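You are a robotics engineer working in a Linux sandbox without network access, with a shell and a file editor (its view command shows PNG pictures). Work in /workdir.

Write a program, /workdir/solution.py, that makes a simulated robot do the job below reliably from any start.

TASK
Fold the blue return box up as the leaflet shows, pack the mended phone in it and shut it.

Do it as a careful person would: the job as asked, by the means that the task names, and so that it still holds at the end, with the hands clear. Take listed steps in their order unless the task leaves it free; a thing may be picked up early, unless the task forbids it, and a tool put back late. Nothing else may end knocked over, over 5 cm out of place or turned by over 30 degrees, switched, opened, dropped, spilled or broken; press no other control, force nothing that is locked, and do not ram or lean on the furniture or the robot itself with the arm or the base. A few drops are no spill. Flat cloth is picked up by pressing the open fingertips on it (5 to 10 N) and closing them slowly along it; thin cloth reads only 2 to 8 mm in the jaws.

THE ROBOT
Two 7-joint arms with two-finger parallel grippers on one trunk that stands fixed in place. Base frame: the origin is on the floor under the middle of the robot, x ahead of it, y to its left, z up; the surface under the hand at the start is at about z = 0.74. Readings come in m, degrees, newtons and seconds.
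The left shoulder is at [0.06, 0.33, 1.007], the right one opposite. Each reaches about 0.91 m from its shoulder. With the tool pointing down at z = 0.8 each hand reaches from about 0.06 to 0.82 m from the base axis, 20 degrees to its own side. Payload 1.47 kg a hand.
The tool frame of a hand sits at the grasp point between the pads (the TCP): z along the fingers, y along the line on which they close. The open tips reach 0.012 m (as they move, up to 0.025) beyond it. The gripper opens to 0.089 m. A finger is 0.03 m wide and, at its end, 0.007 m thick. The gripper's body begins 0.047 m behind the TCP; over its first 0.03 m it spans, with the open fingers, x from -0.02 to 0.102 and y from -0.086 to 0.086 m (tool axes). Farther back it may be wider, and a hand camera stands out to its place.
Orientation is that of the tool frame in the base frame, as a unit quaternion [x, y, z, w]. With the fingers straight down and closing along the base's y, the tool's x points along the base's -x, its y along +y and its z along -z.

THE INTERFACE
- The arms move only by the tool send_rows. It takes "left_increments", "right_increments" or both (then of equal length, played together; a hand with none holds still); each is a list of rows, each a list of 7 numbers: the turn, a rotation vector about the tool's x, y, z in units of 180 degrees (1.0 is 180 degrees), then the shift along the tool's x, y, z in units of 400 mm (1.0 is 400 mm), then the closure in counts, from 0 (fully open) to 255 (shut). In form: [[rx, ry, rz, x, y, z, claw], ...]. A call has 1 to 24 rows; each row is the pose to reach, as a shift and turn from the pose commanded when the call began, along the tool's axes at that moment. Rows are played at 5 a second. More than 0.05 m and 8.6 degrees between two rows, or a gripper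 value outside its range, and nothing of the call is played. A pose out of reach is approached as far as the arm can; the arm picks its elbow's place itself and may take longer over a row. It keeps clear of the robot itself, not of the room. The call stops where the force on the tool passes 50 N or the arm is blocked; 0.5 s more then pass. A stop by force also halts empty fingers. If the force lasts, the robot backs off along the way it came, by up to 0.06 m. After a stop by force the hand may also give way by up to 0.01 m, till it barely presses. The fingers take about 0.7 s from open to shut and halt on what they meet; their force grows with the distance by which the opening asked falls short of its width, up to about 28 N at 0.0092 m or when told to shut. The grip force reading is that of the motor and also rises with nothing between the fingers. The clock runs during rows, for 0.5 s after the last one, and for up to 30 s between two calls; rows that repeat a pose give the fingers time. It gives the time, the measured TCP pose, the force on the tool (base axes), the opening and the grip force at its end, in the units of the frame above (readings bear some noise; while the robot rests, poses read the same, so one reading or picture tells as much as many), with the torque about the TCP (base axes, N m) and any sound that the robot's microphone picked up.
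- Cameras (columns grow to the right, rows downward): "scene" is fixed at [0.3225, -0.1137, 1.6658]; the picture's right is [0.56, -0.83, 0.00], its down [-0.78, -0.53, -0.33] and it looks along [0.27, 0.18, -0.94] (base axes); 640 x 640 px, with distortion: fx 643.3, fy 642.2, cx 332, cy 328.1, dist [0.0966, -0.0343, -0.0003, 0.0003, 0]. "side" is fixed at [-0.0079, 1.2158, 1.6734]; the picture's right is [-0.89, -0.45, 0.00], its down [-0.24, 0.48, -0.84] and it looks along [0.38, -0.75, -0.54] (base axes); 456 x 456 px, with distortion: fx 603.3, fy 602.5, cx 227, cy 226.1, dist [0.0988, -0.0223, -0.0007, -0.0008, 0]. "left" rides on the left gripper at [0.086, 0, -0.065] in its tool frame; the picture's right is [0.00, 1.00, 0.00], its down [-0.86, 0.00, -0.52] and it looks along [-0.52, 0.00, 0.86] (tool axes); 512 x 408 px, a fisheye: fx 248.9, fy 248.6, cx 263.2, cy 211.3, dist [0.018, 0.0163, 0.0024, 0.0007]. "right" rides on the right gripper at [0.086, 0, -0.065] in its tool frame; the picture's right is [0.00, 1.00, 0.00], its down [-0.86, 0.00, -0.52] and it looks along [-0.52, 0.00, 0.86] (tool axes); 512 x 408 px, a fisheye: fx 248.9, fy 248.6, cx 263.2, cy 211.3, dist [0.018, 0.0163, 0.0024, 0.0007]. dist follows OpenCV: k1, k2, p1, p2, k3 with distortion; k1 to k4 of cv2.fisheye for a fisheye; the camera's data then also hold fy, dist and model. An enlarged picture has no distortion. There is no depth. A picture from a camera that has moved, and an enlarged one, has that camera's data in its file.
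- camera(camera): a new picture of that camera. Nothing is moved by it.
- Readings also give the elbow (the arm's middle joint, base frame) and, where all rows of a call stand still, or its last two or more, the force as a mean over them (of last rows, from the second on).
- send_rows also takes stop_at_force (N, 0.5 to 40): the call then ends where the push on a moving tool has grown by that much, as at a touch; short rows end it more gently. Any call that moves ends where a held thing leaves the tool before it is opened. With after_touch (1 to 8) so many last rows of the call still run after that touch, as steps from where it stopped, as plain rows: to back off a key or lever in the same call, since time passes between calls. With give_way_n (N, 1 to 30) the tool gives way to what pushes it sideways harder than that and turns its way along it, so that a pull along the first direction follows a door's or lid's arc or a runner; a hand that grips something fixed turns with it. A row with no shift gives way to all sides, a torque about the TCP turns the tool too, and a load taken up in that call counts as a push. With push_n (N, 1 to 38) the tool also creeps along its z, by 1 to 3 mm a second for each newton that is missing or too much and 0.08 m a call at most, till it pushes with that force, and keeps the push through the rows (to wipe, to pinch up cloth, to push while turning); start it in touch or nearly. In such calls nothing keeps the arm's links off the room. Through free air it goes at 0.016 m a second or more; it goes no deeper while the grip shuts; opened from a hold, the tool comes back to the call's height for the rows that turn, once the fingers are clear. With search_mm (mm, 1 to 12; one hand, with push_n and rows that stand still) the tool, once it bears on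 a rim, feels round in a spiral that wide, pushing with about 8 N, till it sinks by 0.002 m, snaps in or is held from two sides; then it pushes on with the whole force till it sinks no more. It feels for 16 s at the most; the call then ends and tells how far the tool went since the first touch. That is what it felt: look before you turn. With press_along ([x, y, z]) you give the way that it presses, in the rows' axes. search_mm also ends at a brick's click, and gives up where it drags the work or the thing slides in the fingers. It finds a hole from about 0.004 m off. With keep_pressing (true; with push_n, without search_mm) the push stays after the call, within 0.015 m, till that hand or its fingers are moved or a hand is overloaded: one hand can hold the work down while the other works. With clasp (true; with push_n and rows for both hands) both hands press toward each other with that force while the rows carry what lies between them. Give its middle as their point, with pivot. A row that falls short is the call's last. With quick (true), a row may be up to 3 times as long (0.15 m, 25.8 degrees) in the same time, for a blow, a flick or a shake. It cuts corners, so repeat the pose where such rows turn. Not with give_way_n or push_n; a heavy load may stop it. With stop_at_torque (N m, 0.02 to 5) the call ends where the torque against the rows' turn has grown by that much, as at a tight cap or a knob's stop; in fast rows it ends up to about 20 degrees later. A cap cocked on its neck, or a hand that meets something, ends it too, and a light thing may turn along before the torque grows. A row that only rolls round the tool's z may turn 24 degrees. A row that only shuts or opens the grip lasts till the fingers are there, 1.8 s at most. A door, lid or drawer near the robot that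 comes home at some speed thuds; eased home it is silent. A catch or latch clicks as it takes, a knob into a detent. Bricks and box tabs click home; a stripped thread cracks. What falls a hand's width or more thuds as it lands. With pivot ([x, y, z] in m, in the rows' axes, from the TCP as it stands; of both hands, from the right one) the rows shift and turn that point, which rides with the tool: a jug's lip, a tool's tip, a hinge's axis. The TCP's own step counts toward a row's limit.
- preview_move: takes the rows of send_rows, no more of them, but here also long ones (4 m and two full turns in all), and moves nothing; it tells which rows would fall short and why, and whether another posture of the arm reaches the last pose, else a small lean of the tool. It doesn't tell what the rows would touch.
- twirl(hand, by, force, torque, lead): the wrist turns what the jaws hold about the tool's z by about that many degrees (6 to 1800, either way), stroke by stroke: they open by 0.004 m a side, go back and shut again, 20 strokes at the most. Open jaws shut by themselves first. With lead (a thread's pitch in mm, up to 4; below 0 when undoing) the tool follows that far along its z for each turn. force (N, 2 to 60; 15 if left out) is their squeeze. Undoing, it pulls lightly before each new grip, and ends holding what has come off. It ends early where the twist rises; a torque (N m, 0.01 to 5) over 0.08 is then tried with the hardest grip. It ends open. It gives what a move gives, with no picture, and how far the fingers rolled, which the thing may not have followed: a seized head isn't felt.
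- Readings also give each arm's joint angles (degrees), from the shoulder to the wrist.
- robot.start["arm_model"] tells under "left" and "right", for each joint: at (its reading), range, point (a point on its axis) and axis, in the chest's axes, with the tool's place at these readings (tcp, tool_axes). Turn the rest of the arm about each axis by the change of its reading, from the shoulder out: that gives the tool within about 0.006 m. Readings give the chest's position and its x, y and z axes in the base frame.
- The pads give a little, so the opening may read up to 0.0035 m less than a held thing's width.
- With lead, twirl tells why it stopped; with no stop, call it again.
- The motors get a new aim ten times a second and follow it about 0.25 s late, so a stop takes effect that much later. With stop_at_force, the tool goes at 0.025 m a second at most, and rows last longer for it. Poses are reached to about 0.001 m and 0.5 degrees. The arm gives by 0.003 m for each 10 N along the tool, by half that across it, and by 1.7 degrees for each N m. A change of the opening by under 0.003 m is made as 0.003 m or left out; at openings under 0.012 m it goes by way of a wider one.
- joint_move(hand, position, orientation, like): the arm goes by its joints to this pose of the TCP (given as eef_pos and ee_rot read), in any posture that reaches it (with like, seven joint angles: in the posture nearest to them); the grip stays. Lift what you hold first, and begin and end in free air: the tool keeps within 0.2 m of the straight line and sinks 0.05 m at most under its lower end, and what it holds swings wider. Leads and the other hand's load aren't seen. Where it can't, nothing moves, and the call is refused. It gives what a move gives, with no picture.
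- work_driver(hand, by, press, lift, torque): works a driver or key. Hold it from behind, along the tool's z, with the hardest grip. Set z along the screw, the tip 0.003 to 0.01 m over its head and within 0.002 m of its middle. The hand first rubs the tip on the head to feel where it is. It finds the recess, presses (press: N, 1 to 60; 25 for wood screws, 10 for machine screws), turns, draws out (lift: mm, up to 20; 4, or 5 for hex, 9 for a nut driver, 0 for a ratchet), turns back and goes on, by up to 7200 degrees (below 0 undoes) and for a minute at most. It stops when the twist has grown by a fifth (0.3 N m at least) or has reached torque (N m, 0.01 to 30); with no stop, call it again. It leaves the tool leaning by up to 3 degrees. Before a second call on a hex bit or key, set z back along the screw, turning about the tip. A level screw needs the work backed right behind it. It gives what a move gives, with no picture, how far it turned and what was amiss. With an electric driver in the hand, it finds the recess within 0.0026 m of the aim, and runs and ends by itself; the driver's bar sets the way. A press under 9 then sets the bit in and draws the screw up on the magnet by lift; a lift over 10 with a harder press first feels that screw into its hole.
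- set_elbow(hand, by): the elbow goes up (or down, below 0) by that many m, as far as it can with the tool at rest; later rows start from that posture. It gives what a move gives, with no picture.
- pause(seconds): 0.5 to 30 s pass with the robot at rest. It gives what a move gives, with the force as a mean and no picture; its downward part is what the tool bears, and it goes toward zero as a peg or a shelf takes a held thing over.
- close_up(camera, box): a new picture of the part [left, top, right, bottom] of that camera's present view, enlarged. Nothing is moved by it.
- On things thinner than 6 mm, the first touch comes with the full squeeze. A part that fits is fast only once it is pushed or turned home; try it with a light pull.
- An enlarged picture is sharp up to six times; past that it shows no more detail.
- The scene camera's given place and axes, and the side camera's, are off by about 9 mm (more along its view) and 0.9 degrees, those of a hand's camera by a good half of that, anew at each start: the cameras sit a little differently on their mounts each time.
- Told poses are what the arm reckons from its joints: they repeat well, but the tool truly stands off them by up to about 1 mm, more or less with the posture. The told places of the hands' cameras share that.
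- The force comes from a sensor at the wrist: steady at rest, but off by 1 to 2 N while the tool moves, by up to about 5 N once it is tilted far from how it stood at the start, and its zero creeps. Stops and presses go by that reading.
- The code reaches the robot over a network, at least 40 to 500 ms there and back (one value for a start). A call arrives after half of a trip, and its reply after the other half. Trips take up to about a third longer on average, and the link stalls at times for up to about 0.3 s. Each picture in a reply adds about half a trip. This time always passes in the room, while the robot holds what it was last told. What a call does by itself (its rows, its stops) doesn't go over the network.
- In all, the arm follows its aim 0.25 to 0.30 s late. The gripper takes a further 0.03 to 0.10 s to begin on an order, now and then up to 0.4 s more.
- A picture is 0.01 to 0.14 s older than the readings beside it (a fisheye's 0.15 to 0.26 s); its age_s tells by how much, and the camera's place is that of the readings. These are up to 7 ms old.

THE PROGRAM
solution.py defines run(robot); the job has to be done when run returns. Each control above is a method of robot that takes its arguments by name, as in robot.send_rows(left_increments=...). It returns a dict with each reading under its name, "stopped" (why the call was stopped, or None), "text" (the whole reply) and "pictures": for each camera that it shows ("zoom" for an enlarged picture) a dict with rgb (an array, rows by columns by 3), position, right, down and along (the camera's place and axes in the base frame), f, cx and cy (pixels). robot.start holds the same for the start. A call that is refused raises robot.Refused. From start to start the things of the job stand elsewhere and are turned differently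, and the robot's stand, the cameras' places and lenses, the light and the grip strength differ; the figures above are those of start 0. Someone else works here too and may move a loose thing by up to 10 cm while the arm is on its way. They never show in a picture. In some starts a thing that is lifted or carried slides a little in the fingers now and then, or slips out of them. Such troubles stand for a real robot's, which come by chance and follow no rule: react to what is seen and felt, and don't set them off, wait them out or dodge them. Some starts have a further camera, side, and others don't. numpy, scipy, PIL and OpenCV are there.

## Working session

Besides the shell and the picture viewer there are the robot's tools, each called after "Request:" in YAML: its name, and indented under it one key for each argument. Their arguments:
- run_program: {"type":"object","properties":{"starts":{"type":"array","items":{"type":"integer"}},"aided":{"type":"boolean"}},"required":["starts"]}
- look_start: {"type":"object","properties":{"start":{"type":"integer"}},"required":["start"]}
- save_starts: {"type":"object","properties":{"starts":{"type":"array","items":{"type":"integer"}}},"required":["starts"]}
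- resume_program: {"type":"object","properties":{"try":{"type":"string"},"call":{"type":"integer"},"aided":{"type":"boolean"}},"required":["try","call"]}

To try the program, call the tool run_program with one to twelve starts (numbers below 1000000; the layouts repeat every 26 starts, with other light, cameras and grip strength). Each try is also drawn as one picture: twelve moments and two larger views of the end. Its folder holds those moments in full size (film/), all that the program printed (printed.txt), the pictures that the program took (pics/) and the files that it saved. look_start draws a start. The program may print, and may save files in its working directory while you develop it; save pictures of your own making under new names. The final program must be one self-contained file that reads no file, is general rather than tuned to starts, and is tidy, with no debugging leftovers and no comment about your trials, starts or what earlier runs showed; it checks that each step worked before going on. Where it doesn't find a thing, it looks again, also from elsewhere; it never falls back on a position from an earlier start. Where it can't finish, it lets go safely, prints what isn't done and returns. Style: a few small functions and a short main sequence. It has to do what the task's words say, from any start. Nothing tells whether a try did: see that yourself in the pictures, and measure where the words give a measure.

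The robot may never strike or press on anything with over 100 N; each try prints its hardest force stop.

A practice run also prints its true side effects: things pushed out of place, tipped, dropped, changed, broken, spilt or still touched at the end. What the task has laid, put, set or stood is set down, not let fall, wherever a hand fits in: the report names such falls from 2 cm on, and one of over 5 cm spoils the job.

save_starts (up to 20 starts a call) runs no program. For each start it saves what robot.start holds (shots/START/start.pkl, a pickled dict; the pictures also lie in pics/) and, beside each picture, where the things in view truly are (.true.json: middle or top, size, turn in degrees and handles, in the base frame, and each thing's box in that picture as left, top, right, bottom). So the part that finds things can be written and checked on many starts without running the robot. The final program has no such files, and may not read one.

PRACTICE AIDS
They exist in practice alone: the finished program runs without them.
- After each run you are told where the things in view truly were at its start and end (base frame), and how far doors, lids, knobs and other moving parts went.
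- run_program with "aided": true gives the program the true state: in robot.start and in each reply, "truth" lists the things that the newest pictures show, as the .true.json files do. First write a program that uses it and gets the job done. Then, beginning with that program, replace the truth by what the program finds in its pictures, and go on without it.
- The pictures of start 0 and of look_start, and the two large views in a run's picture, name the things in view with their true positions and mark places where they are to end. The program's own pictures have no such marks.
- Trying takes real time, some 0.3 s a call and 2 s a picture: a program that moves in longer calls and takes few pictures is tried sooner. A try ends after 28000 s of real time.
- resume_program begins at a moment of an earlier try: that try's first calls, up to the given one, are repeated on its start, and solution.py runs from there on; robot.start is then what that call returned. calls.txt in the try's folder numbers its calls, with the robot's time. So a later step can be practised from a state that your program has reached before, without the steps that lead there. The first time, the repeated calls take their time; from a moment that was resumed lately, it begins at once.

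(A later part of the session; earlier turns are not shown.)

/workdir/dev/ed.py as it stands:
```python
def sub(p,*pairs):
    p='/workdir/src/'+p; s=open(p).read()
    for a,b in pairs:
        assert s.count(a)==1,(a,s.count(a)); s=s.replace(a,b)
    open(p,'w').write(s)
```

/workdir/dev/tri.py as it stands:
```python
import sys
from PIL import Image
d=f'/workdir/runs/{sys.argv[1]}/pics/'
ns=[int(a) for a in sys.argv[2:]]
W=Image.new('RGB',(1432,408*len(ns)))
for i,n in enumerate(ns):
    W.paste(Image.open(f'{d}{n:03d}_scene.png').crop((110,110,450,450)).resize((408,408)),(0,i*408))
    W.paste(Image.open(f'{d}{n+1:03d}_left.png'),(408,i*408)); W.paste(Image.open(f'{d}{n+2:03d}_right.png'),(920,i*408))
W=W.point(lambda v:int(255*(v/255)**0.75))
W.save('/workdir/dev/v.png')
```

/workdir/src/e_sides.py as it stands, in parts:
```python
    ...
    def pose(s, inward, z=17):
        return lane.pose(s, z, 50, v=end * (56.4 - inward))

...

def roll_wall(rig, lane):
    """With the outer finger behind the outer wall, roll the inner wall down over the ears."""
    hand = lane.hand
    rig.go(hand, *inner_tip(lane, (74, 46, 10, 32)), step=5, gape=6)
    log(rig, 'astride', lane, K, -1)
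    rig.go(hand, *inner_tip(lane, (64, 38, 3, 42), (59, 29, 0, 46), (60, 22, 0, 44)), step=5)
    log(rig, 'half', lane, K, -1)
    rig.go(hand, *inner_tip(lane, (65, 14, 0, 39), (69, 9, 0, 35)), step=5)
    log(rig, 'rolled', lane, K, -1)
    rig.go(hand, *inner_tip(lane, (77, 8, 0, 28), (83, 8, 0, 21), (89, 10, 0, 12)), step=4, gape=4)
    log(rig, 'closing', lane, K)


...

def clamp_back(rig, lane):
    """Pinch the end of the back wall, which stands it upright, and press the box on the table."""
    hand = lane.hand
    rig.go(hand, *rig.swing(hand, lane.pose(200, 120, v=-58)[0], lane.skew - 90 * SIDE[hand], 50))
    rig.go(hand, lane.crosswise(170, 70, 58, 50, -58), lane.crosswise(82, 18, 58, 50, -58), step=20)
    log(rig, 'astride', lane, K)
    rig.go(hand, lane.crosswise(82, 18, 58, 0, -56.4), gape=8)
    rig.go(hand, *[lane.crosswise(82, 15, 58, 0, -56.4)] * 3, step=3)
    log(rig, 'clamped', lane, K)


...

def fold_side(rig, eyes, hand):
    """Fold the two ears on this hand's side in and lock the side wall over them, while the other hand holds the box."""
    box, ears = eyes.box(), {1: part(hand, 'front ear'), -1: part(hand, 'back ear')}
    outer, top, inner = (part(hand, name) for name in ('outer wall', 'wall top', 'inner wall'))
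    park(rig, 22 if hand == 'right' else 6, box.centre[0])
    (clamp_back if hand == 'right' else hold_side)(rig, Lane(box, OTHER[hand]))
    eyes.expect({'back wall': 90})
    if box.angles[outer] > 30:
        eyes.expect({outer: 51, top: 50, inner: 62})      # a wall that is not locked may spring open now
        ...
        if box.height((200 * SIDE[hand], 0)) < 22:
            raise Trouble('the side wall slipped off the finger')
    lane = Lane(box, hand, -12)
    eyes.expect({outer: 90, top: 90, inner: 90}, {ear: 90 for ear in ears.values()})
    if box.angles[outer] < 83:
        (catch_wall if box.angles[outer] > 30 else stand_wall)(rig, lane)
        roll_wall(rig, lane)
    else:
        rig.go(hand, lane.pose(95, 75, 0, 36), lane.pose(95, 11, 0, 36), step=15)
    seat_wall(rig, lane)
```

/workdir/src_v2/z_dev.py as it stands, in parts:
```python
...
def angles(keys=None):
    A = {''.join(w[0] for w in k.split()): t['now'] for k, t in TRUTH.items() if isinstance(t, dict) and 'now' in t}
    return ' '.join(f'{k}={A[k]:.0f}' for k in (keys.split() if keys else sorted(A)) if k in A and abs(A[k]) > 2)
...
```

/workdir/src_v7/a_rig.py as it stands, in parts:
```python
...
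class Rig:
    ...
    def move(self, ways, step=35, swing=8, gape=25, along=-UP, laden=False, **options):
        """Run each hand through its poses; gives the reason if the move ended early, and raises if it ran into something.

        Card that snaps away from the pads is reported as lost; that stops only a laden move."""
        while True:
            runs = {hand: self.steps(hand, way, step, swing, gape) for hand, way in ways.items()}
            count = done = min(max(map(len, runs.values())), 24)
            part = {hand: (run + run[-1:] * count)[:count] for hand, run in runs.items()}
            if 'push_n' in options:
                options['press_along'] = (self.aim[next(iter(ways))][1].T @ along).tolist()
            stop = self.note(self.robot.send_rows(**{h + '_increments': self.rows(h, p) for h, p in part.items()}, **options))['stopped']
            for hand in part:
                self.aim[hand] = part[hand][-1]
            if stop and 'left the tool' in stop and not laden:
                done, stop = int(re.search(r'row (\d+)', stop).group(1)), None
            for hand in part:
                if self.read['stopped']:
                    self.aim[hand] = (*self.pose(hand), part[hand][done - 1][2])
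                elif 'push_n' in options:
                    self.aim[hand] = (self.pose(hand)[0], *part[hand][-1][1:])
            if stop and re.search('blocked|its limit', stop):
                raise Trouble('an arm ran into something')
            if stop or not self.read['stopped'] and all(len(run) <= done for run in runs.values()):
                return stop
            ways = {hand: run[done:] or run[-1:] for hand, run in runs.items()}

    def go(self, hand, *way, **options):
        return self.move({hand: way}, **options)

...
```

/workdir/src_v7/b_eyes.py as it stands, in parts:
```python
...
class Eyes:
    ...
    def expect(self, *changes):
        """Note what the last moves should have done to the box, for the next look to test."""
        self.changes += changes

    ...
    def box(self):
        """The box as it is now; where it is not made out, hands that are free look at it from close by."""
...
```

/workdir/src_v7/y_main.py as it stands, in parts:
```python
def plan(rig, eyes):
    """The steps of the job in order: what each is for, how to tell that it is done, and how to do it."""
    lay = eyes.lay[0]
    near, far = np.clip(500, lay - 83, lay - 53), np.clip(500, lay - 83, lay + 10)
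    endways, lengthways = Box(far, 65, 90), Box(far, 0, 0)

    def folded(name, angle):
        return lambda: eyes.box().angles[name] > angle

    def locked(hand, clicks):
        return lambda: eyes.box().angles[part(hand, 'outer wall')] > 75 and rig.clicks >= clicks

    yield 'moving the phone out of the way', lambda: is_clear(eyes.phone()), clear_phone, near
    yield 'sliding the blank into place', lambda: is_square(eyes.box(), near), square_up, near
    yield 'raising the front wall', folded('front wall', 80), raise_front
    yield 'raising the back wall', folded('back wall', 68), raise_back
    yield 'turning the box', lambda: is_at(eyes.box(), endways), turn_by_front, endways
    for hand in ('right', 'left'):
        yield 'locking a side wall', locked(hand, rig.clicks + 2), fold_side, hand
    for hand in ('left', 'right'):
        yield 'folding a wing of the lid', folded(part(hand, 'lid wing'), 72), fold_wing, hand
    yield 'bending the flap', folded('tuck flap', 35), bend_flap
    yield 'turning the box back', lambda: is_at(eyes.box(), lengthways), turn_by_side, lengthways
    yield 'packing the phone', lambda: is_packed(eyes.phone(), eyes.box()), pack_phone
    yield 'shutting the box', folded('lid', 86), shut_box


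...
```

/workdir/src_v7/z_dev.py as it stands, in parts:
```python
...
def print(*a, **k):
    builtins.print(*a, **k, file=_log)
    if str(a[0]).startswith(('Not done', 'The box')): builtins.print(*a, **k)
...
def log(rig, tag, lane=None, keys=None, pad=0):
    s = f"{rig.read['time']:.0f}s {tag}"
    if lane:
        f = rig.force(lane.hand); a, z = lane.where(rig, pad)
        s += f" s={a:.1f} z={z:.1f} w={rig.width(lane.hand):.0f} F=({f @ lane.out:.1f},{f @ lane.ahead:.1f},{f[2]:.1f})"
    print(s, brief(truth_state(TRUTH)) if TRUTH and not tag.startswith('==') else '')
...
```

```bash
cd /workdir && awk '{print $1,$2,$4}' runs/115_start2020/calls.txt | sed -n 296,392p | tr '\n' ';' | sed 's/send_rows/S/g; s/camera/C/g'; echo; ls runs/115_start2020/pics | sed 's/.png//; s/.json//' | sort -u | tail -50 | tr '\n' ' '
```

```text
296 458.2 S;297 459.4 pause;298 459.6 C;299 459.9 C;300 460.2 C;301 462.3 S;302 466.0 S;303 468.7 S;304 471.9 S;305 476.0 S;306 477.6 S;307 480.2 S;308 482.3 S;309 485.2 S;310 486.8 S;311 488.9 S;312 490.3 S;313 492.8 S;314 493.9 S;315 496.8 S;316 498.4 S;317 499.7 S;318 502.2 S;319 505.4 S;320 506.6 pause;321 506.8 C;322 507.1 C;323 507.4 C;324 508.8 joint_move;325 509.9 joint_move;326 513.0 S;327 516.5 S;328 520.1 S;329 521.6 S;330 524.0 S;331 525.1 pause;332 525.3 C;333 525.6 C;334 526.0 C;335 533.4 S;336 536.1 S;337 537.8 S;338 541.6 S;339 543.3 S;340 544.7 S;341 547.0 S;342 550.2 S;343 551.4 pause;344 551.6 C;345 551.9 C;346 552.2 C;347 555.2 joint_move;348 556.2 joint_move;349 559.4 S;350 562.9 S;351 566.5 S;352 568.0 S;353 569.7 S;354 570.9 pause;355 571.1 C;356 571.4 C;357 571.7 C;358 579.0 S;359 582.0 S;360 582.9 S;361 586.7 S;362 588.2 S;363 589.5 S;364 592.7 S;365 596.6 S;366 597.8 pause;367 598.0 C;368 598.3 C;369 598.7 C;370 601.8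 joint_move;371 602.7 joint_move;372 605.9 S;373 609.4 S;374 612.2 S;375 613.8 S;376 616.1 S;377 617.3 pause;378 617.5 C;379 617.8 C;380 618.1 C;381 625.5 S;382 628.2 S;383 630.0 S;384 632.7 S;385 634.5 S;386 635.8 S;387 638.1 S;388 641.3 S;389 642.5 pause;390 642.7 C;391 643.0 C;392 643.3 C;
207_left 208_right 220_scene 221_left 222_right 237_scene 238_left 239_right 247_scene 248_left 249_right 255_scene 256_left 257_right 273_scene 274_left 275_right 288_scene 289_left 290_right 299_scene 300_left 301_right 312_scene 313_left 314_right 324_scene 325_left 326_right 348_scene 349_left 350_right 359_scene 360_left 361_right 371_scene 372_left 373_right 382_scene 383_left 384_right 394_scene 395_left 396_right 405_scene 406_left 407_right 417_scene 418_left 419_right 
```

```bash
cd /workdir && python3 dev/tri.py 115_start2020 324 348 359
```

```text
(no output)
```

View /workdir/dev/v.png

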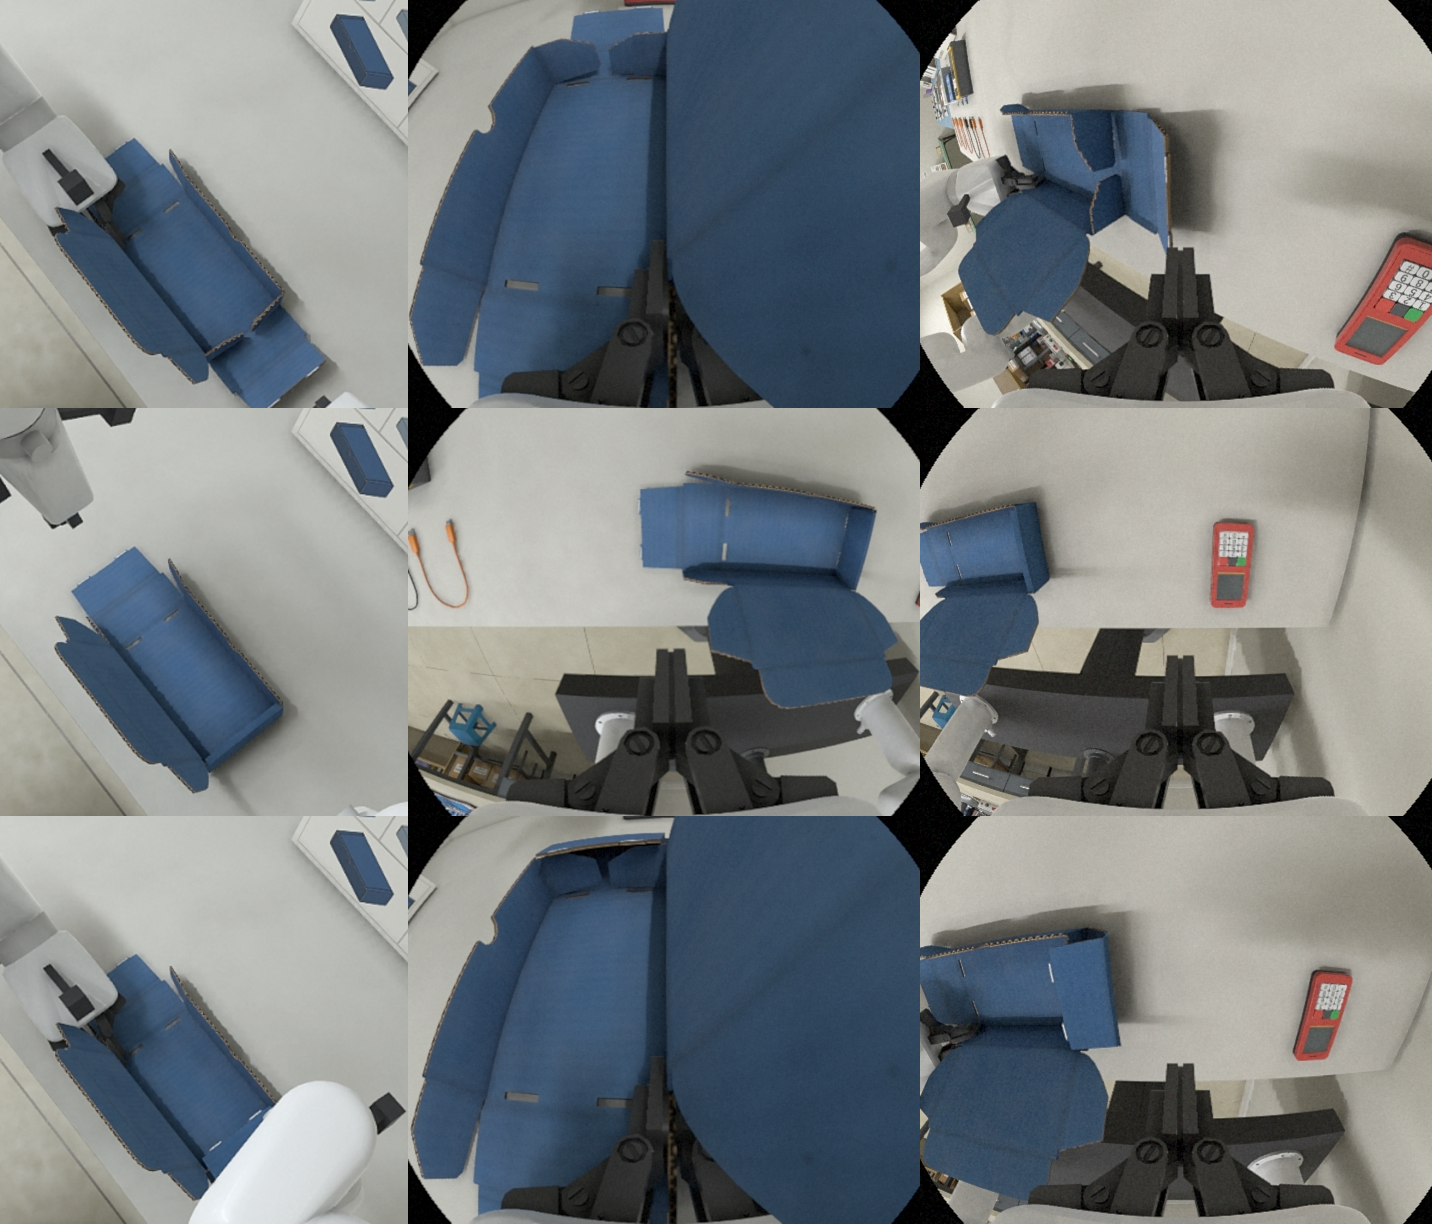

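```bash
cd /workdir && cp src_v7/e_sides.py src/e_sides.py && python3 - <<'EOF'
exec(open('dev/ed.py').read())
s=open('src/e_sides.py').read()
print(s[s.index('def roll_wall'):s.index('def clamp_back')])
print(s[s.index('def fold_side'):])
EOF
cat src/b_eyes.py | sed -n 120,265p
```

```text
def roll_wall(rig, lane):
    """With the outer finger behind the outer wall, roll the inner wall down over the ears and pinch it home."""
    hand = lane.hand
    rig.go(hand, *inner_tip(lane, (74, 46, 10, 32)), step=5, gape=6)
    log(rig, 'astride', lane, K, -1)
    rig.go(hand, *inner_tip(lane, (64, 38, 3, 42), (59, 29, 0, 46), (60, 22, 0, 44)), step=5)
    log(rig, 'half', lane, K, -1)
    rig.go(hand, *inner_tip(lane, (65, 14, 0, 39), (69, 9, 0, 35)), step=5)
    log(rig, 'rolled', lane, K, -1)
    rig.go(hand, *inner_tip(lane, (77, 8, 0, 28), (83, 8, 0, 21), (89, 10, 0, 12)), step=4, gape=4)
    log(rig, 'closing', lane, K)
    rig.go(hand, *[lane.pose(95, 11)] * 3, step=3)
    log(rig, 'closed', lane, K)
    rig.go(hand, lane.pose(95, 11, 0, 36), gape=6)
    rig.go(hand, lane.pose(95, 70, 0, 36), step=20)
    log(rig, 'free', lane, K)


def press_top(rig, lane):
    """Press a rolled side wall down square, so that its tabs sit in the floor."""
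    rig.go(lane.hand, lane.pose(91, 66), *[lane.pose(91, 42)] * 3, step=5)
    log(rig, 'pressed', lane, K)
    rig.go(lane.hand, lane.pose(95, 66))



def fold_side(rig, eyes, hand):
    """Fold the two ears on this hand's side in and lock the side wall over them, while the other hand holds the box."""
    box, ears = eyes.box(), {1: part(hand, 'front ear'), -1: part(hand, 'back ear')}
    outer, top, inner = (part(hand, name) for name in ('outer wall', 'wall top', 'inner wall'))
    park(rig, 22 if hand == 'right' else 6, box.centre[0])
    (clamp_back if hand == 'right' else hold_side)(rig, Lane(box, OTHER[hand]))
    eyes.expect({'back wall': 90})
    rig.go(hand, *rig.swing(hand, Lane(box, hand).pose(190, 130)[0], Lane(box, hand).skew, 0))
    box = eyes.box()
    if box.angles[outer] < 30:
        for end, ear in ears.items():
            if box.angles[ear] < 65:
                eyes.expect({ear: 83})
                if not any(fold_ear(rig, Lane(box, hand), end) for _ in range(3)):
                    raise Trouble('an ear sticks')
        box = eyes.box()
        if min(box.angles[ear] for ear in ears.values()) < 65:
            raise Trouble('an ear does not stay in')
        if box.height((200 * SIDE[hand], 0)) < 22:
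            path = (2, 10, 9), (6.5, 20, 13), (14, 30, 22), (25, 40, 32), (37, 50, 35), (49, 60, 35), (62, 70, 32)
            raise_edge(rig, Lane(box, hand), 201.5, 5, path)
            eyes.expect({outer: 10, top: 9, inner: 20})
            box = eyes.box()
        if box.height((200 * SIDE[hand], 0)) < 22:
            raise Trouble('the side wall slipped off the finger')
    lane = Lane(box, hand, -12)
    eyes.expect({outer: 90, top: 90, inner: 90}, {ear: 90 for ear in ears.values()})
    if box.angles[outer] < 83:
        (catch_wall if box.angles[outer] > 30 else stand_wall)(rig, lane)
        roll_wall(rig, lane)
    press_top(rig, lane)

    cell, corner = 6, np.array([0, -560, TABLE])
    grid = np.stack([*np.mgrid[:190, :190] * cell, np.zeros((190, 190))], -1) + corner
    shape = CARD.place(np.r_[np.zeros(6), state[6:]], CARD.inside)
    levels = np.rint(shape[:, 2] / 24)
    maps = {level: np.mean([(view.sample(view.blue, view.project(grid + 24 * level * UP)) > 0.12) * view.sees(grid + 24 * level * UP)
                            for view in views], axis=0, dtype=np.float32) for level in np.unique(levels)}
    found = []
    for yaw in range(-180, 180, 6):
        cells, cover = np.rint(shape @ turn(UP, yaw)[:2].T / cell).astype(int) + 50, 0
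        for level, blue in maps.items():
            stamp = np.zeros((101, 101), np.float32)
            np.add.at(stamp, tuple(cells[levels == level].T), 1)
            cover = cover + cv2.filter2D(blue, -1, stamp, borderType=cv2.BORDER_CONSTANT)
        found.append((cover.max(), *grid.reshape(-1, 3)[cover.argmax()], yaw))
    peaks = [this for k, this in enumerate(found) if this >= max(found[k - 1], found[(k + 1) % len(found)])]
    return [np.r_[place[1:], 0, 0, state[6:]] for place in sorted(peaks, reverse=True)[:4]]


def merit(views, state):
    hits, count = agreement(views, state, 1.5)
    return hits - 0.3 * count


def share(views, state, span=1.5):
    hits, count = agreement(views, state, span)
    return hits / (count + 20)


def follow(views, state, changes):
    """The model fitted to the views, with each expected change tried as done, part done and not done."""
    goal, leeway = state.copy(), LEEWAY.copy()
    groups = [[STATE.index(name) for name in change] for change in changes]
    for group, change in zip(groups, changes):
        goal[group], leeway[group] = list(change.values()), 12
    best = fit(views, goal, leeway, SPANS)
    for group in groups:
        trials = [(merit(views, best) + 5, best)]
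        for k in (0, 0.35, 0.7, 1.2):
            start = np.r_[best[:4], np.where(leeway > 10, best, goal)[4:]]
            start[group] = (state + k * (goal - state))[group]
            trial = fit(views, start, leeway, SPANS)
            trials.append((merit(views, trial), trial))
        best = max(trials, key=lambda trial: trial[0])[1]
    return best


def red_slabs(view):
    """The red patches on the table in this view: how far each is from the phone's size, its middle and its heading."""
    cell, corner = 1.5, np.array([100, -520, TABLE + 10])
    grid = np.stack([*np.mgrid[:560, :620] * cell, np.zeros((560, 620))], -1) + corner
    red = ((view.sample(view.red, view.project(grid)) > 0.14) & view.sees(grid)).astype(np.uint8)
    red = cv2.morphologyEx(red, cv2.MORPH_CLOSE, np.ones((7, 7)))
    for outline in cv2.findContours(red, cv2.RETR_EXTERNAL, cv2.CHAIN_APPROX_SIMPLE)[0]:
        corners = cv2.boxPoints(cv2.minAreaRect(outline))[:, ::-1] * cell + corner[:2]
        short, long = sorted((corners[1] - corners[0], corners[2] - corners[1]), key=np.linalg.norm)
        misfit = abs(np.linalg.norm(long) - 119) + 2 * abs(np.linalg.norm(short) - 51)
        yield misfit, np.r_[corners.mean(0), TABLE], np.degrees(np.arctan2(long[1], long[0]))


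class Eyes:
    """Keeps track of the box and the phone with the scene camera and the two hand cameras."""

    def __init__(self, rig):
        self.rig, self.state, self.changes = rig, np.zeros(len(STATE)), []
        self.mounts = {camera: np.zeros(6) for camera in CAMERAS}
        self.casts = {camera: colour_cast(rig.robot.start['pictures'][camera]) for camera in CAMERAS}
        self.lay = self.seen = None

    def look(self, cameras=CAMERAS):
        self.rig.note(self.rig.robot.pause(seconds=0.5))
        return [View(camera, self.rig.robot.camera(camera=camera)['pictures'][camera], self.casts[camera], self.mounts[camera])
                for camera in cameras]

    def look_from(self, hand, point, heading):
        self.rig.go(hand, *self.rig.swing(hand, point, heading, 0))
        return self.look([hand])

    def find_blank(self, views):
        return max((fit(views, place, FLAT_LEEWAY, SPANS) for place in search(views, self.state)), key=lambda state: merit(views, state))

    def calibrate(self):
        """Find the flat blank, and from several views of it how the cameras really sit."""
        park(self.rig, 12)
        first = self.look(['scene'])
        for _ in range(3):
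            self.mounts, views = {camera: np.zeros(6) for camera in CAMERAS}, []
            x, y, _ = CARD.place(self.find_blank(self.look(['scene'])), [MIDDLE[:2]])[0]
            for hand, side in SIDE.items():
                for ahead, out, height, heading in ((-130, 130, 170, 90), (25, 150, 110, 45), (15, 0, 200, 0), (-110, -10, 130, -80)):
                    views += self.look_from(hand, [np.clip(x, 400, 700) + ahead, y / 3 + out * side, TABLE + height], heading * side)
                withdraw(self.rig)
                park(self.rig, 12)
            views += self.look(['scene'])
            self.state = fit(views, self.find_blank(views[-1:]), FLAT_LEEWAY, (60, 50, 40, 30, 22, *SPANS, 2), self.mounts)
            if min(share([view], self.state) for view in views) > 0.35:
                first[0].mount(self.mounts['scene'])
                self.lay = CARD.place(self.find_blank(first), [MIDDLE[:2]])[0]
                return
        raise Trouble('the blank was not found')

    def expect(self, *changes):
        """Note what the last moves should have done to the box, for the next look to test."""
        self.changes += changes

    def track(self, views):
        """The state that fits these views best: near the last one, or else anywhere on the table."""
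        state = follow(views, self.state, self.changes)
        if share(views, state) < 0.55:
            expected = {name: value for change in self.changes for name, value in change.items()}
            folded = np.array([expected.get(name, value) for name, value in zip(STATE, self.state)])
            places = [fit(views, place, LEEWAY, SPANS) for place in search(views, folded) if abs(wrap(place[3] - folded[3])) < 120]
            place = max([state] + places, key=lambda place: merit(views, place))
            hinges = [change for change in self.changes if 'x' not in change]
            state = max(state, follow(views, np.r_[place[:4], self.state[4:]], hinges), key=lambda state: merit(views, state))
        return state

    def box(self):
        """The box as it is now; where it is not made out, hands that are free look at it from close by."""
        if self.seen and self.seen[0] is self.rig.read:
            return self.seen[1]
        views = self.look()
        state = self.track(views)
        if share(views, state) < 0.3 and not at_work(self.rig):
            views = self.look(['scene'])
            for hand, side in SIDE.items():
                views += self.look_from(hand, np.r_[self.state[:2], TABLE] + [0, 130 * side, 260], 0)
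            withdraw(self.rig)
            state = self.track(views)
        if share(views, state) < 0.3:
            raise Trouble('the box was lost from sight')
        for name in ['x', 'y', 'yaw', *(name for change in self.changes for name in change)]:
            self.state[STATE.index(name)] = state[STATE.index(name)]
        self.changes, self.seen = [], (self.rig.read, Box(state[0], state[1], wrap(state[3]), state))
        return self.seen[1]

    def phone(self):
        """The phone's middle on the table and the heading of its long side."""
        views = self.look()
        for lookout in (np.r_[self.state[:2], TABLE] + [20, -40, 240], [400, -250, TABLE + 240], [620, -200, TABLE + 240], None):
            misfit, *found = min((slab for view in views for slab in red_slabs(view)), key=lambda slab: slab[0], default=[99])
            if misfit < 40:
                return found
            if lookout is not None:
                withdraw(self.rig)
                views = self.look_from('right', lookout, 0)
        raise Trouble('the phone was not found')
```

```bash
cd /workdir && python3 - <<'EOF'
exec(open('dev/ed.py').read())
sub('e_sides.py',
('roll the inner wall down over the ears and pinch it home."""','roll the inner wall down over the ears."""'),
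('''    log(rig, 'closing', lane, K)
    rig.go(hand, *[lane.pose(95, 11)] * 3, step=3)
''','''    log(rig, 'closing', lane, K)


def seat_wall(rig, lane, clicks):
    """Pinch the double wall home and press on its top till the count of clicks tells that its tabs sit in the floor."""
    hand = lane.hand
    rig.go(hand, *[lane.pose(95, 11)] * 3, step=3)
'''),
('''    log(rig, 'free', lane, K)


def press_top(rig, lane):
    """Press a rolled side wall down square, so that its tabs sit in the floor."""
    rig.go(lane.hand, lane.pose(91, 66), *[lane.pose(91, 42)] * 3, step=5)
    log(rig, 'pressed', lane, K)
    rig.go(lane.hand, lane.pose(95, 66))

''','''    log(rig, 'free', lane, K)
    for s in (91, 94, 88):
        rig.go(hand, lane.pose(s, 66), *[lane.pose(s, 42)] * 3, step=5)
        log(rig, 'pressed', lane, K)
        rig.go(hand, lane.pose(95, 66))
        if rig.clicks >= clicks:
            return
'''),
('def fold_side(rig, eyes, hand):','def fold_side(rig, eyes, hand, clicks):'),
('''    eyes.expect({'back wall': 90})
''','''    eyes.expect({'back wall': 90})
    if box.angles[outer] > 30:
        eyes.expect({outer: 51, top: 50, inner: 62})      # a wall that is not locked may spring open now
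'''),
('''    press_top(rig, lane)''','''    else:
        rig.go(hand, lane.pose(95, 75, 0, 36), lane.pose(95, 11, 0, 36), step=15)
    seat_wall(rig, lane, clicks)'''))
sub('y_main.py',
('''        yield 'locking a side wall', locked(hand, rig.clicks + 2), fold_side, hand
''','''        clicks = rig.clicks + 2
        yield 'locking a side wall', locked(hand, clicks), fold_side, hand, clicks
'''))
EOF
sed -n 52,100p src/e_sides.py
cat > dev/x1.py <<'EOF'

_seat, _once = seat_wall, set()
def seat_wall(rig, lane, clicks):
    hand = lane.hand
    if hand in _once: return _seat(rig, lane, clicks)
    _once.add(hand)
    print('SABOTAGE', hand)
    rig.go(hand, *[lane.pose(95, 11)] * 3, step=3)
    rig.go(hand, lane.pose(95, 11, 0, 36), gape=6)
    rig.go(hand, lane.pose(95, 70, 0, 36), step=20)
    log(rig, 'free', lane, K)
EOF
./mk.sh dev/x1.py
```

```text
        log(rig, 'catch', lane, K, -1)


def roll_wall(rig, lane):
    """With the outer finger behind the outer wall, roll the inner wall down over the ears."""
    hand = lane.hand
    rig.go(hand, *inner_tip(lane, (74, 46, 10, 32)), step=5, gape=6)
    log(rig, 'astride', lane, K, -1)
    rig.go(hand, *inner_tip(lane, (64, 38, 3, 42), (59, 29, 0, 46), (60, 22, 0, 44)), step=5)
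    log(rig, 'half', lane, K, -1)
    rig.go(hand, *inner_tip(lane, (65, 14, 0, 39), (69, 9, 0, 35)), step=5)
    log(rig, 'rolled', lane, K, -1)
    rig.go(hand, *inner_tip(lane, (77, 8, 0, 28), (83, 8, 0, 21), (89, 10, 0, 12)), step=4, gape=4)
    log(rig, 'closing', lane, K)


def seat_wall(rig, lane, clicks):
    """Pinch the double wall home and press on its top till the count of clicks tells that its tabs sit in the floor."""
    hand = lane.hand
    rig.go(hand, *[lane.pose(95, 11)] * 3, step=3)
    log(rig, 'closed', lane, K)
    rig.go(hand, lane.pose(95, 11, 0, 36), gape=6)
    rig.go(hand, lane.pose(95, 70, 0, 36), step=20)
    log(rig, 'free', lane, K)
    for s in (91, 94, 88):
        rig.go(hand, lane.pose(s, 66), *[lane.pose(s, 42)] * 3, step=5)
        log(rig, 'pressed', lane, K)
        rig.go(hand, lane.pose(95, 66))
        if rig.clicks >= clicks:
            return

def clamp_back(rig, lane):
    """Pinch the end of the back wall, which stands it upright, and press the box on the table."""
    hand = lane.hand
    rig.go(hand, *rig.swing(hand, lane.pose(200, 120, v=-58)[0], lane.skew - 90 * SIDE[hand], 50))
    rig.go(hand, lane.crosswise(170, 70, 58, 50, -58), lane.crosswise(82, 18, 58, 50, -58), step=20)
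    log(rig, 'astride', lane, K)
    rig.go(hand, lane.crosswise(82, 18, 58, 0, -56.4), gape=8)
    rig.go(hand, *[lane.crosswise(82, 15, 58, 0, -56.4)] * 3, step=3)
    log(rig, 'clamped', lane, K)


def hold_side(rig, lane):
    """Pinch a finished side wall and press it on the table."""
    rig.go(lane.hand, *rig.swing(lane.hand, lane.pose(95, 85)[0], lane.skew, 36))
    rig.go(lane.hand, lane.pose(95, 24, 0, 36), step=20)
    rig.go(lane.hand, lane.pose(95, 24), *[lane.pose(95, 20)] * 3, gape=10)
    log(rig, 'holds', lane, K)
```

Request:
run_program:
  starts: [216,217,218]
  aided: true

```text
start 216: the program ran to its end; ended at 834 s after 519 calls; force stops 0; side effects: none; picture: runs/119_start216/film.png
truly, at the start (base frame, m): blue return box middle [0.581, 0.078, 0.741], turned 7.0 degrees; mended phone middle [0.489, -0.203, 0.748], turned -126.0 degrees; blue return box inside top [0.581, 0.082, 0.743], turned 7.0 degrees; blue return box left back ear middle [0.453, 0.143, 0.741], turned to 0.0 degrees (shut 90.0, open 0.0); blue return box left lid wing middle [0.459, 0.226, 0.741], turned to 0.0 degrees (shut 90.0, open 0.0); blue return box left wall top middle [0.433, 0.061, 0.741], turned to 0.0 degrees (shut 90.0, open 0.0); blue return box left outer wall middle [0.46, 0.064, 0.741], turned to 0.0 degrees (shut 90.0, open 0.0); blue return box left inner wall middle [0.406, 0.057, 0.741], turned to 0.0 degrees (shut 90.0, open 0.0); blue return box back wall middle [0.572, 0.158, 0.741], turned to -0.0 degrees (shut 90.0, open 0.0); blue return box lid middle [0.563, 0.237, 0.741], turned to -0.0 degrees (shut 90.0, open 0.0); blue return box left front ear middle [0.472, -0.014, 0.741], turned to -0.0 degrees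 (shut 90.0, open 0.0); blue return box tuck flap middle [0.554, 0.311, 0.741], turned to -0.0 degrees (shut 90.0, open 0.0); blue return box front wall middle [0.591, -0.001, 0.741], turned to 0.0 degrees (shut 90.0, open 0.0); blue return box right lid wing middle [0.666, 0.251, 0.741], turned to 0.0 degrees (shut 90.0, open 0.0); blue return box right back ear middle [0.691, 0.171, 0.741], turned to 0.0 degrees (shut 90.0, open 0.0); blue return box right outer wall middle [0.703, 0.093, 0.741], turned to 0.0 degrees (shut 90.0, open 0.0)
truly, at the end (base frame, m): blue return box middle [0.499, 0.011, 0.741], turned 0.0 degrees; mended phone middle [0.504, 0.017, 0.751], turned -89.0 degrees; blue return box inside top [0.499, 0.015, 0.743], turned 0.0 degrees; blue return box back wall middle [0.499, 0.068, 0.766], turned to 91.1 degrees (shut 90.0, open 0.0); blue return box front wall middle [0.5, -0.045, 0.765], turned to 89.4 degrees (shut 90.0, open 0.0); blue return box left back ear middle [0.404, 0.043, 0.764], turned to 89.5 degrees (shut 90.0, open 0.0); blue return box tuck flap middle [0.5, -0.042, 0.764], turned to 88.1 degrees (shut 90.0, open 0.0); blue return box left wall top middle [0.404, 0.011, 0.79], turned to 86.6 degrees (shut 90.0, open 0.0); blue return box lid middle [0.499, 0.012, 0.787], turned to 91.3 degrees (shut 90.0, open 0.0); blue return box left front ear middle [0.404, -0.021, 0.765], turned to 89.5 degrees (shut 90.0, open 0.0); blue return box left lid wing middle [0.412, 0.011, 0.77], turned to 88.6 degrees (shut 90.0, open 0.0); blue return box left inner wall middle [0.408, 0.011, 0.766], turned to 92.6 degrees (shut 90.0, open 0.0); blue return box left outer wall middle [0.401, 0.011, 0.766], turned to 89.4 degrees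 (shut 90.0, open 0.0); blue return box right back ear middle [0.594, 0.043, 0.764], turned to 89.5 degrees (shut 90.0, open 0.0); blue return box right wall top middle [0.595, 0.012, 0.789], turned to 92.7 degrees (shut 90.0, open 0.0); blue return box right lid wing middle [0.587, 0.011, 0.77], turned to 89.0 degrees (shut 90.0, open 0.0)
truly, parts that move: blue return box left back ear turns from 90 (shut) to 0 (open) degrees: 0 at the start, -4.6 to 147.7 on the way, 89.5 at the end; blue return box left lid wing turns from 90 (shut) to 0 (open) degrees: 0 at the start, 0 to 144.1 on the way, 88.6 at the end; blue return box left wall top turns from 90 (shut) to 0 (open) degrees: 0 at the start, 0 to 98.6 on the way, 86.6 at the end; blue return box left outer wall turns from 90 (shut) to 0 (open) degrees: 0 at the start, 0 to 90.6 on the way, 89.4 at the end; blue return box left inner wall turns from 90 (shut) to 0 (open) degrees: 0 at the start, 0 to 109.9 on the way, 92.6 at the end; blue return box back wall turns from 90 (shut) to 0 (open) degrees: -0 at the start, -0.1 to 136.7 on the way, 91.1 at the end; blue return box lid turns from 90 (shut) to 0 (open) degrees: -0 at the start, -66.9 to 91.3 on the way, 91.3 at the end; blue return box left front ear turns from 90 (shut) to 0 (open) degrees: -0 at the start, -46.3 to 144.4 on the way, 89.5 at the end
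The box is folded and shut, with the phone in it.

start 217: the program ran to its end; ended at 1060 s after 524 calls; force stops 0; side effects: none; picture: runs/119_start217/film.png
truly, at the start (base frame, m): blue return box middle [0.54, 0.083, 0.741], turned 2.0 degrees; mended phone middle [0.6, -0.204, 0.748], turned -166.0 degrees; blue return box inside top [0.54, 0.087, 0.743], turned 2.0 degrees; blue return box left back ear middle [0.417, 0.158, 0.741], turned to 0.0 degrees (shut 90.0, open 0.0); blue return box left inner wall middle [0.363, 0.076, 0.741], turned to 0.0 degrees (shut 90.0, open 0.0); blue return box left wall top middle [0.39, 0.077, 0.741], turned to 0.0 degrees (shut 90.0, open 0.0); blue return box left outer wall middle [0.418, 0.078, 0.741], turned to 0.0 degrees (shut 90.0, open 0.0); blue return box left lid wing middle [0.429, 0.24, 0.741], turned to 0.0 degrees (shut 90.0, open 0.0); blue return box left front ear middle [0.424, -0.001, 0.741], turned to -0.0 degrees (shut 90.0, open 0.0); blue return box back wall middle [0.537, 0.164, 0.741], turned to -0.0 degrees (shut 90.0, open 0.0); blue return box lid middle [0.534, 0.243, 0.741], turned to -0.0 degrees (shut 90.0, open 0.0); blue return box front wall middle [0.543, 0.003, 0.741], turned to 0.0 degrees (shut 90.0, open 0.0); blue return box tuck flap middle [0.531, 0.318, 0.741], turned to -0.0 degrees (shut 90.0, open 0.0); blue return box right lid wing middle [0.638, 0.249, 0.741], turned to 0.0 degrees (shut 90.0, open 0.0); blue return box right back ear middle [0.656, 0.167, 0.741], turned to 0.0 degrees (shut 90.0, open 0.0); blue return box right front ear middle [0.662, 0.009, 0.741], turned to -0.0 degrees (shut 90.0, open 0.0)
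truly, at the end (base frame, m): blue return box middle [0.503, 0.006, 0.741], turned 0.0 degrees; mended phone middle [0.509, 0.008, 0.751], turned -91.0 degrees; blue return box inside top [0.503, 0.01, 0.743], turned 0.0 degrees; blue return box back wall middle [0.503, 0.062, 0.766], turned to 91.2 degrees (shut 90.0, open 0.0); blue return box front wall middle [0.503, -0.051, 0.765], turned to 89.3 degrees (shut 90.0, open 0.0); blue return box tuck flap middle [0.503, -0.048, 0.764], turned to 88.2 degrees (shut 90.0, open 0.0); blue return box left back ear middle [0.408, 0.038, 0.764], turned to 89.5 degrees (shut 90.0, open 0.0); blue return box left wall top middle [0.408, 0.006, 0.79], turned to 83.0 degrees (shut 90.0, open 0.0); blue return box lid middle [0.503, 0.007, 0.787], turned to 91.3 degrees (shut 90.0, open 0.0); blue return box left front ear middle [0.408, -0.026, 0.765], turned to 89.5 degrees (shut 90.0, open 0.0); blue return box left lid wing middle [0.416, 0.006, 0.77], turned to 88.7 degrees (shut 90.0, open 0.0); blue return box left inner wall middle [0.412, 0.006, 0.767], turned to 96.1 degrees (shut 90.0, open 0.0); blue return box left outer wall middle [0.405, 0.006, 0.766], turned to 89.4 degrees (shut 90.0, open 0.0); blue return box right back ear middle [0.598, 0.038, 0.764], turned to 89.5 degrees (shut 90.0, open 0.0); blue return box right wall top middle [0.599, 0.006, 0.79], turned to 85.0 degrees (shut 90.0, open 0.0); blue return box right front ear middle [0.598, -0.026, 0.765], turned to 89.5 degrees (shut 90.0, open 0.0)
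truly, parts that move: blue return box left back ear turns from 90 (shut) to 0 (open) degrees: 0 at the start, -10.3 to 141.3 on the way, 89.5 at the end; blue return box left inner wall turns from 90 (shut) to 0 (open) degrees: 0 at the start, 0 to 109.7 on the way, 96.1 at the end; blue return box left wall top turns from 90 (shut) to 0 (open) degrees: 0 at the start, 0 to 93.5 on the way, 83 at the end; blue return box left outer wall turns from 90 (shut) to 0 (open) degrees: 0 at the start, 0 to 91.2 on the way, 89.4 at the end; blue return box left lid wing turns from 90 (shut) to 0 (open) degrees: 0 at the start, 0 to 142.8 on the way, 88.7 at the end; blue return box left front ear turns from 90 (shut) to 0 (open) degrees: -0 at the start, -28 to 142.7 on the way, 89.5 at the end; blue return box back wall turns from 90 (shut) to 0 (open) degrees: -0 at the start, -0 to 139.5 on the way, 91.2 at the end; blue return box lid turns from 90 (shut) to 0 (open) degrees: -0 at the start, -65.9 to 91.3 on the way, 91.3 at the end
The box is folded and shut, with the phone in it.

start 218: the program ran to its end; ended at 718 s after 385 calls; force stops 1, the hardest at 50 N; side effects: none; picture: runs/119_start218/film.png
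truly, at the start (base frame, m): blue return box middle [0.491, 0.125, 0.741], turned -66.0 degrees; mended phone middle [0.527, -0.16, 0.748], turned 145.0 degrees; blue return box inside top [0.495, 0.126, 0.743], turned -66.0 degrees; blue return box right front ear middle [0.469, -0.017, 0.741], turned to -0.0 degrees (shut 90.0, open 0.0); blue return box right inner wall middle [0.565, -0.036, 0.741], turned to 0.0 degrees (shut 90.0, open 0.0); blue return box right wall top middle [0.553, -0.012, 0.741], turned to 0.0 degrees (shut 90.0, open 0.0); blue return box left outer wall middle [0.441, 0.236, 0.741], turned to -0.0 degrees (shut 90.0, open 0.0); blue return box left front ear middle [0.37, 0.2, 0.741], turned to -0.0 degrees (shut 90.0, open 0.0); blue return box left wall top middle [0.429, 0.261, 0.741], turned to 0.0 degrees (shut 90.0, open 0.0); blue return box right outer wall middle [0.542, 0.013, 0.741], turned to 0.0 degrees (shut 90.0, open 0.0); blue return box front wall middle [0.418, 0.091, 0.741], turned to 0.0 degrees (shut 90.0, open 0.0); blue return box left inner wall middle [0.418, 0.285, 0.741], turned to 0.0 degrees (shut 90.0, open 0.0); blue return box left back ear middle [0.514, 0.266, 0.741], turned to 0.0 degrees (shut 90.0, open 0.0); blue return box back wall middle [0.565, 0.158, 0.741], turned to -0.0 degrees (shut 90.0, open 0.0); blue return box right back ear middle [0.613, 0.049, 0.741], turned to 0.0 degrees (shut 90.0, open 0.0); blue return box left lid wing middle [0.595, 0.286, 0.741], turned to 0.0 degrees (shut 90.0, open 0.0)
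truly, at the end (base frame, m): blue return box middle [0.513, 0.069, 0.741], turned 91.0 degrees; mended phone middle [0.502, -0.295, 0.748], turned 90.0 degrees; blue return box inside top [0.509, 0.069, 0.743], turned 91.0 degrees; blue return box right lid wing middle [0.435, 0.172, 0.843], turned to 0.1 degrees (shut 90.0, open 0.0); blue return box tuck flap middle [0.41, 0.068, 0.911], turned to -0.2 degrees (shut 90.0, open 0.0); blue return box lid middle [0.437, 0.068, 0.841], turned to -20.5 degrees (shut 90.0, open 0.0); blue return box right back ear middle [0.455, 0.188, 0.764], turned to -0.0 degrees (shut 90.0, open 0.0); blue return box left lid wing middle [0.437, -0.036, 0.843], turned to 0.3 degrees (shut 90.0, open 0.0); blue return box right inner wall middle [0.511, 0.245, 0.742], turned to -0.0 degrees (shut 90.0, open 0.0); blue return box right wall top middle [0.512, 0.219, 0.742], turned to 0.1 degrees (shut 90.0, open 0.0); blue return box right outer wall middle [0.512, 0.191, 0.742], turned to 0.6 degrees (shut 90.0, open 0.0); blue return box right front ear middle [0.58, 0.186, 0.764], turned to -25.6 degrees (shut 90.0, open 0.0); blue return box back wall middle [0.457, 0.068, 0.766], turned to 89.9 degrees (shut 90.0, open 0.0); blue return box left wall top middle [0.514, -0.027, 0.79], turned to 88.5 degrees (shut 90.0, open 0.0); blue return box front wall middle [0.57, 0.069, 0.765], turned to 88.4 degrees (shut 90.0, open 0.0); blue return box left back ear middle [0.482, -0.027, 0.764], turned to 89.5 degrees (shut 90.0, open 0.0)
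truly, parts that move: blue return box right front ear turns from 90 (shut) to 0 (open) degrees: -0 at the start, -48.5 to 0.1 on the way, -25.6 at the end; blue return box right inner wall turns from 90 (shut) to 0 (open) degrees: 0 at the start, 0 to 0 on the way, -0 at the end; blue return box right wall top turns from 90 (shut) to 0 (open) degrees: 0 at the start, 0 to 0.2 on the way, 0.1 at the end; blue return box left outer wall turns from 90 (shut) to 0 (open) degrees: -0 at the start, -0.1 to 90.6 on the way, 89.4 at the end; blue return box left front ear turns from 90 (shut) to 0 (open) degrees: -0 at the start, -48.5 to 142.9 on the way, 89.5 at the end; blue return box left wall top turns from 90 (shut) to 0 (open) degrees: 0 at the start, 0 to 100.4 on the way, 88.5 at the end; blue return box right outer wall turns from 90 (shut) to 0 (open) degrees: 0 at the start, 0 to 1.1 on the way, 0.6 at the end; blue return box front wall turns from 90 (shut) to 0 (open) degrees: 0 at the start, 0 to 151.5 on the way, 88.4 at the end
Not done: locking a side wall (it did not hold) and all that comes after it
```

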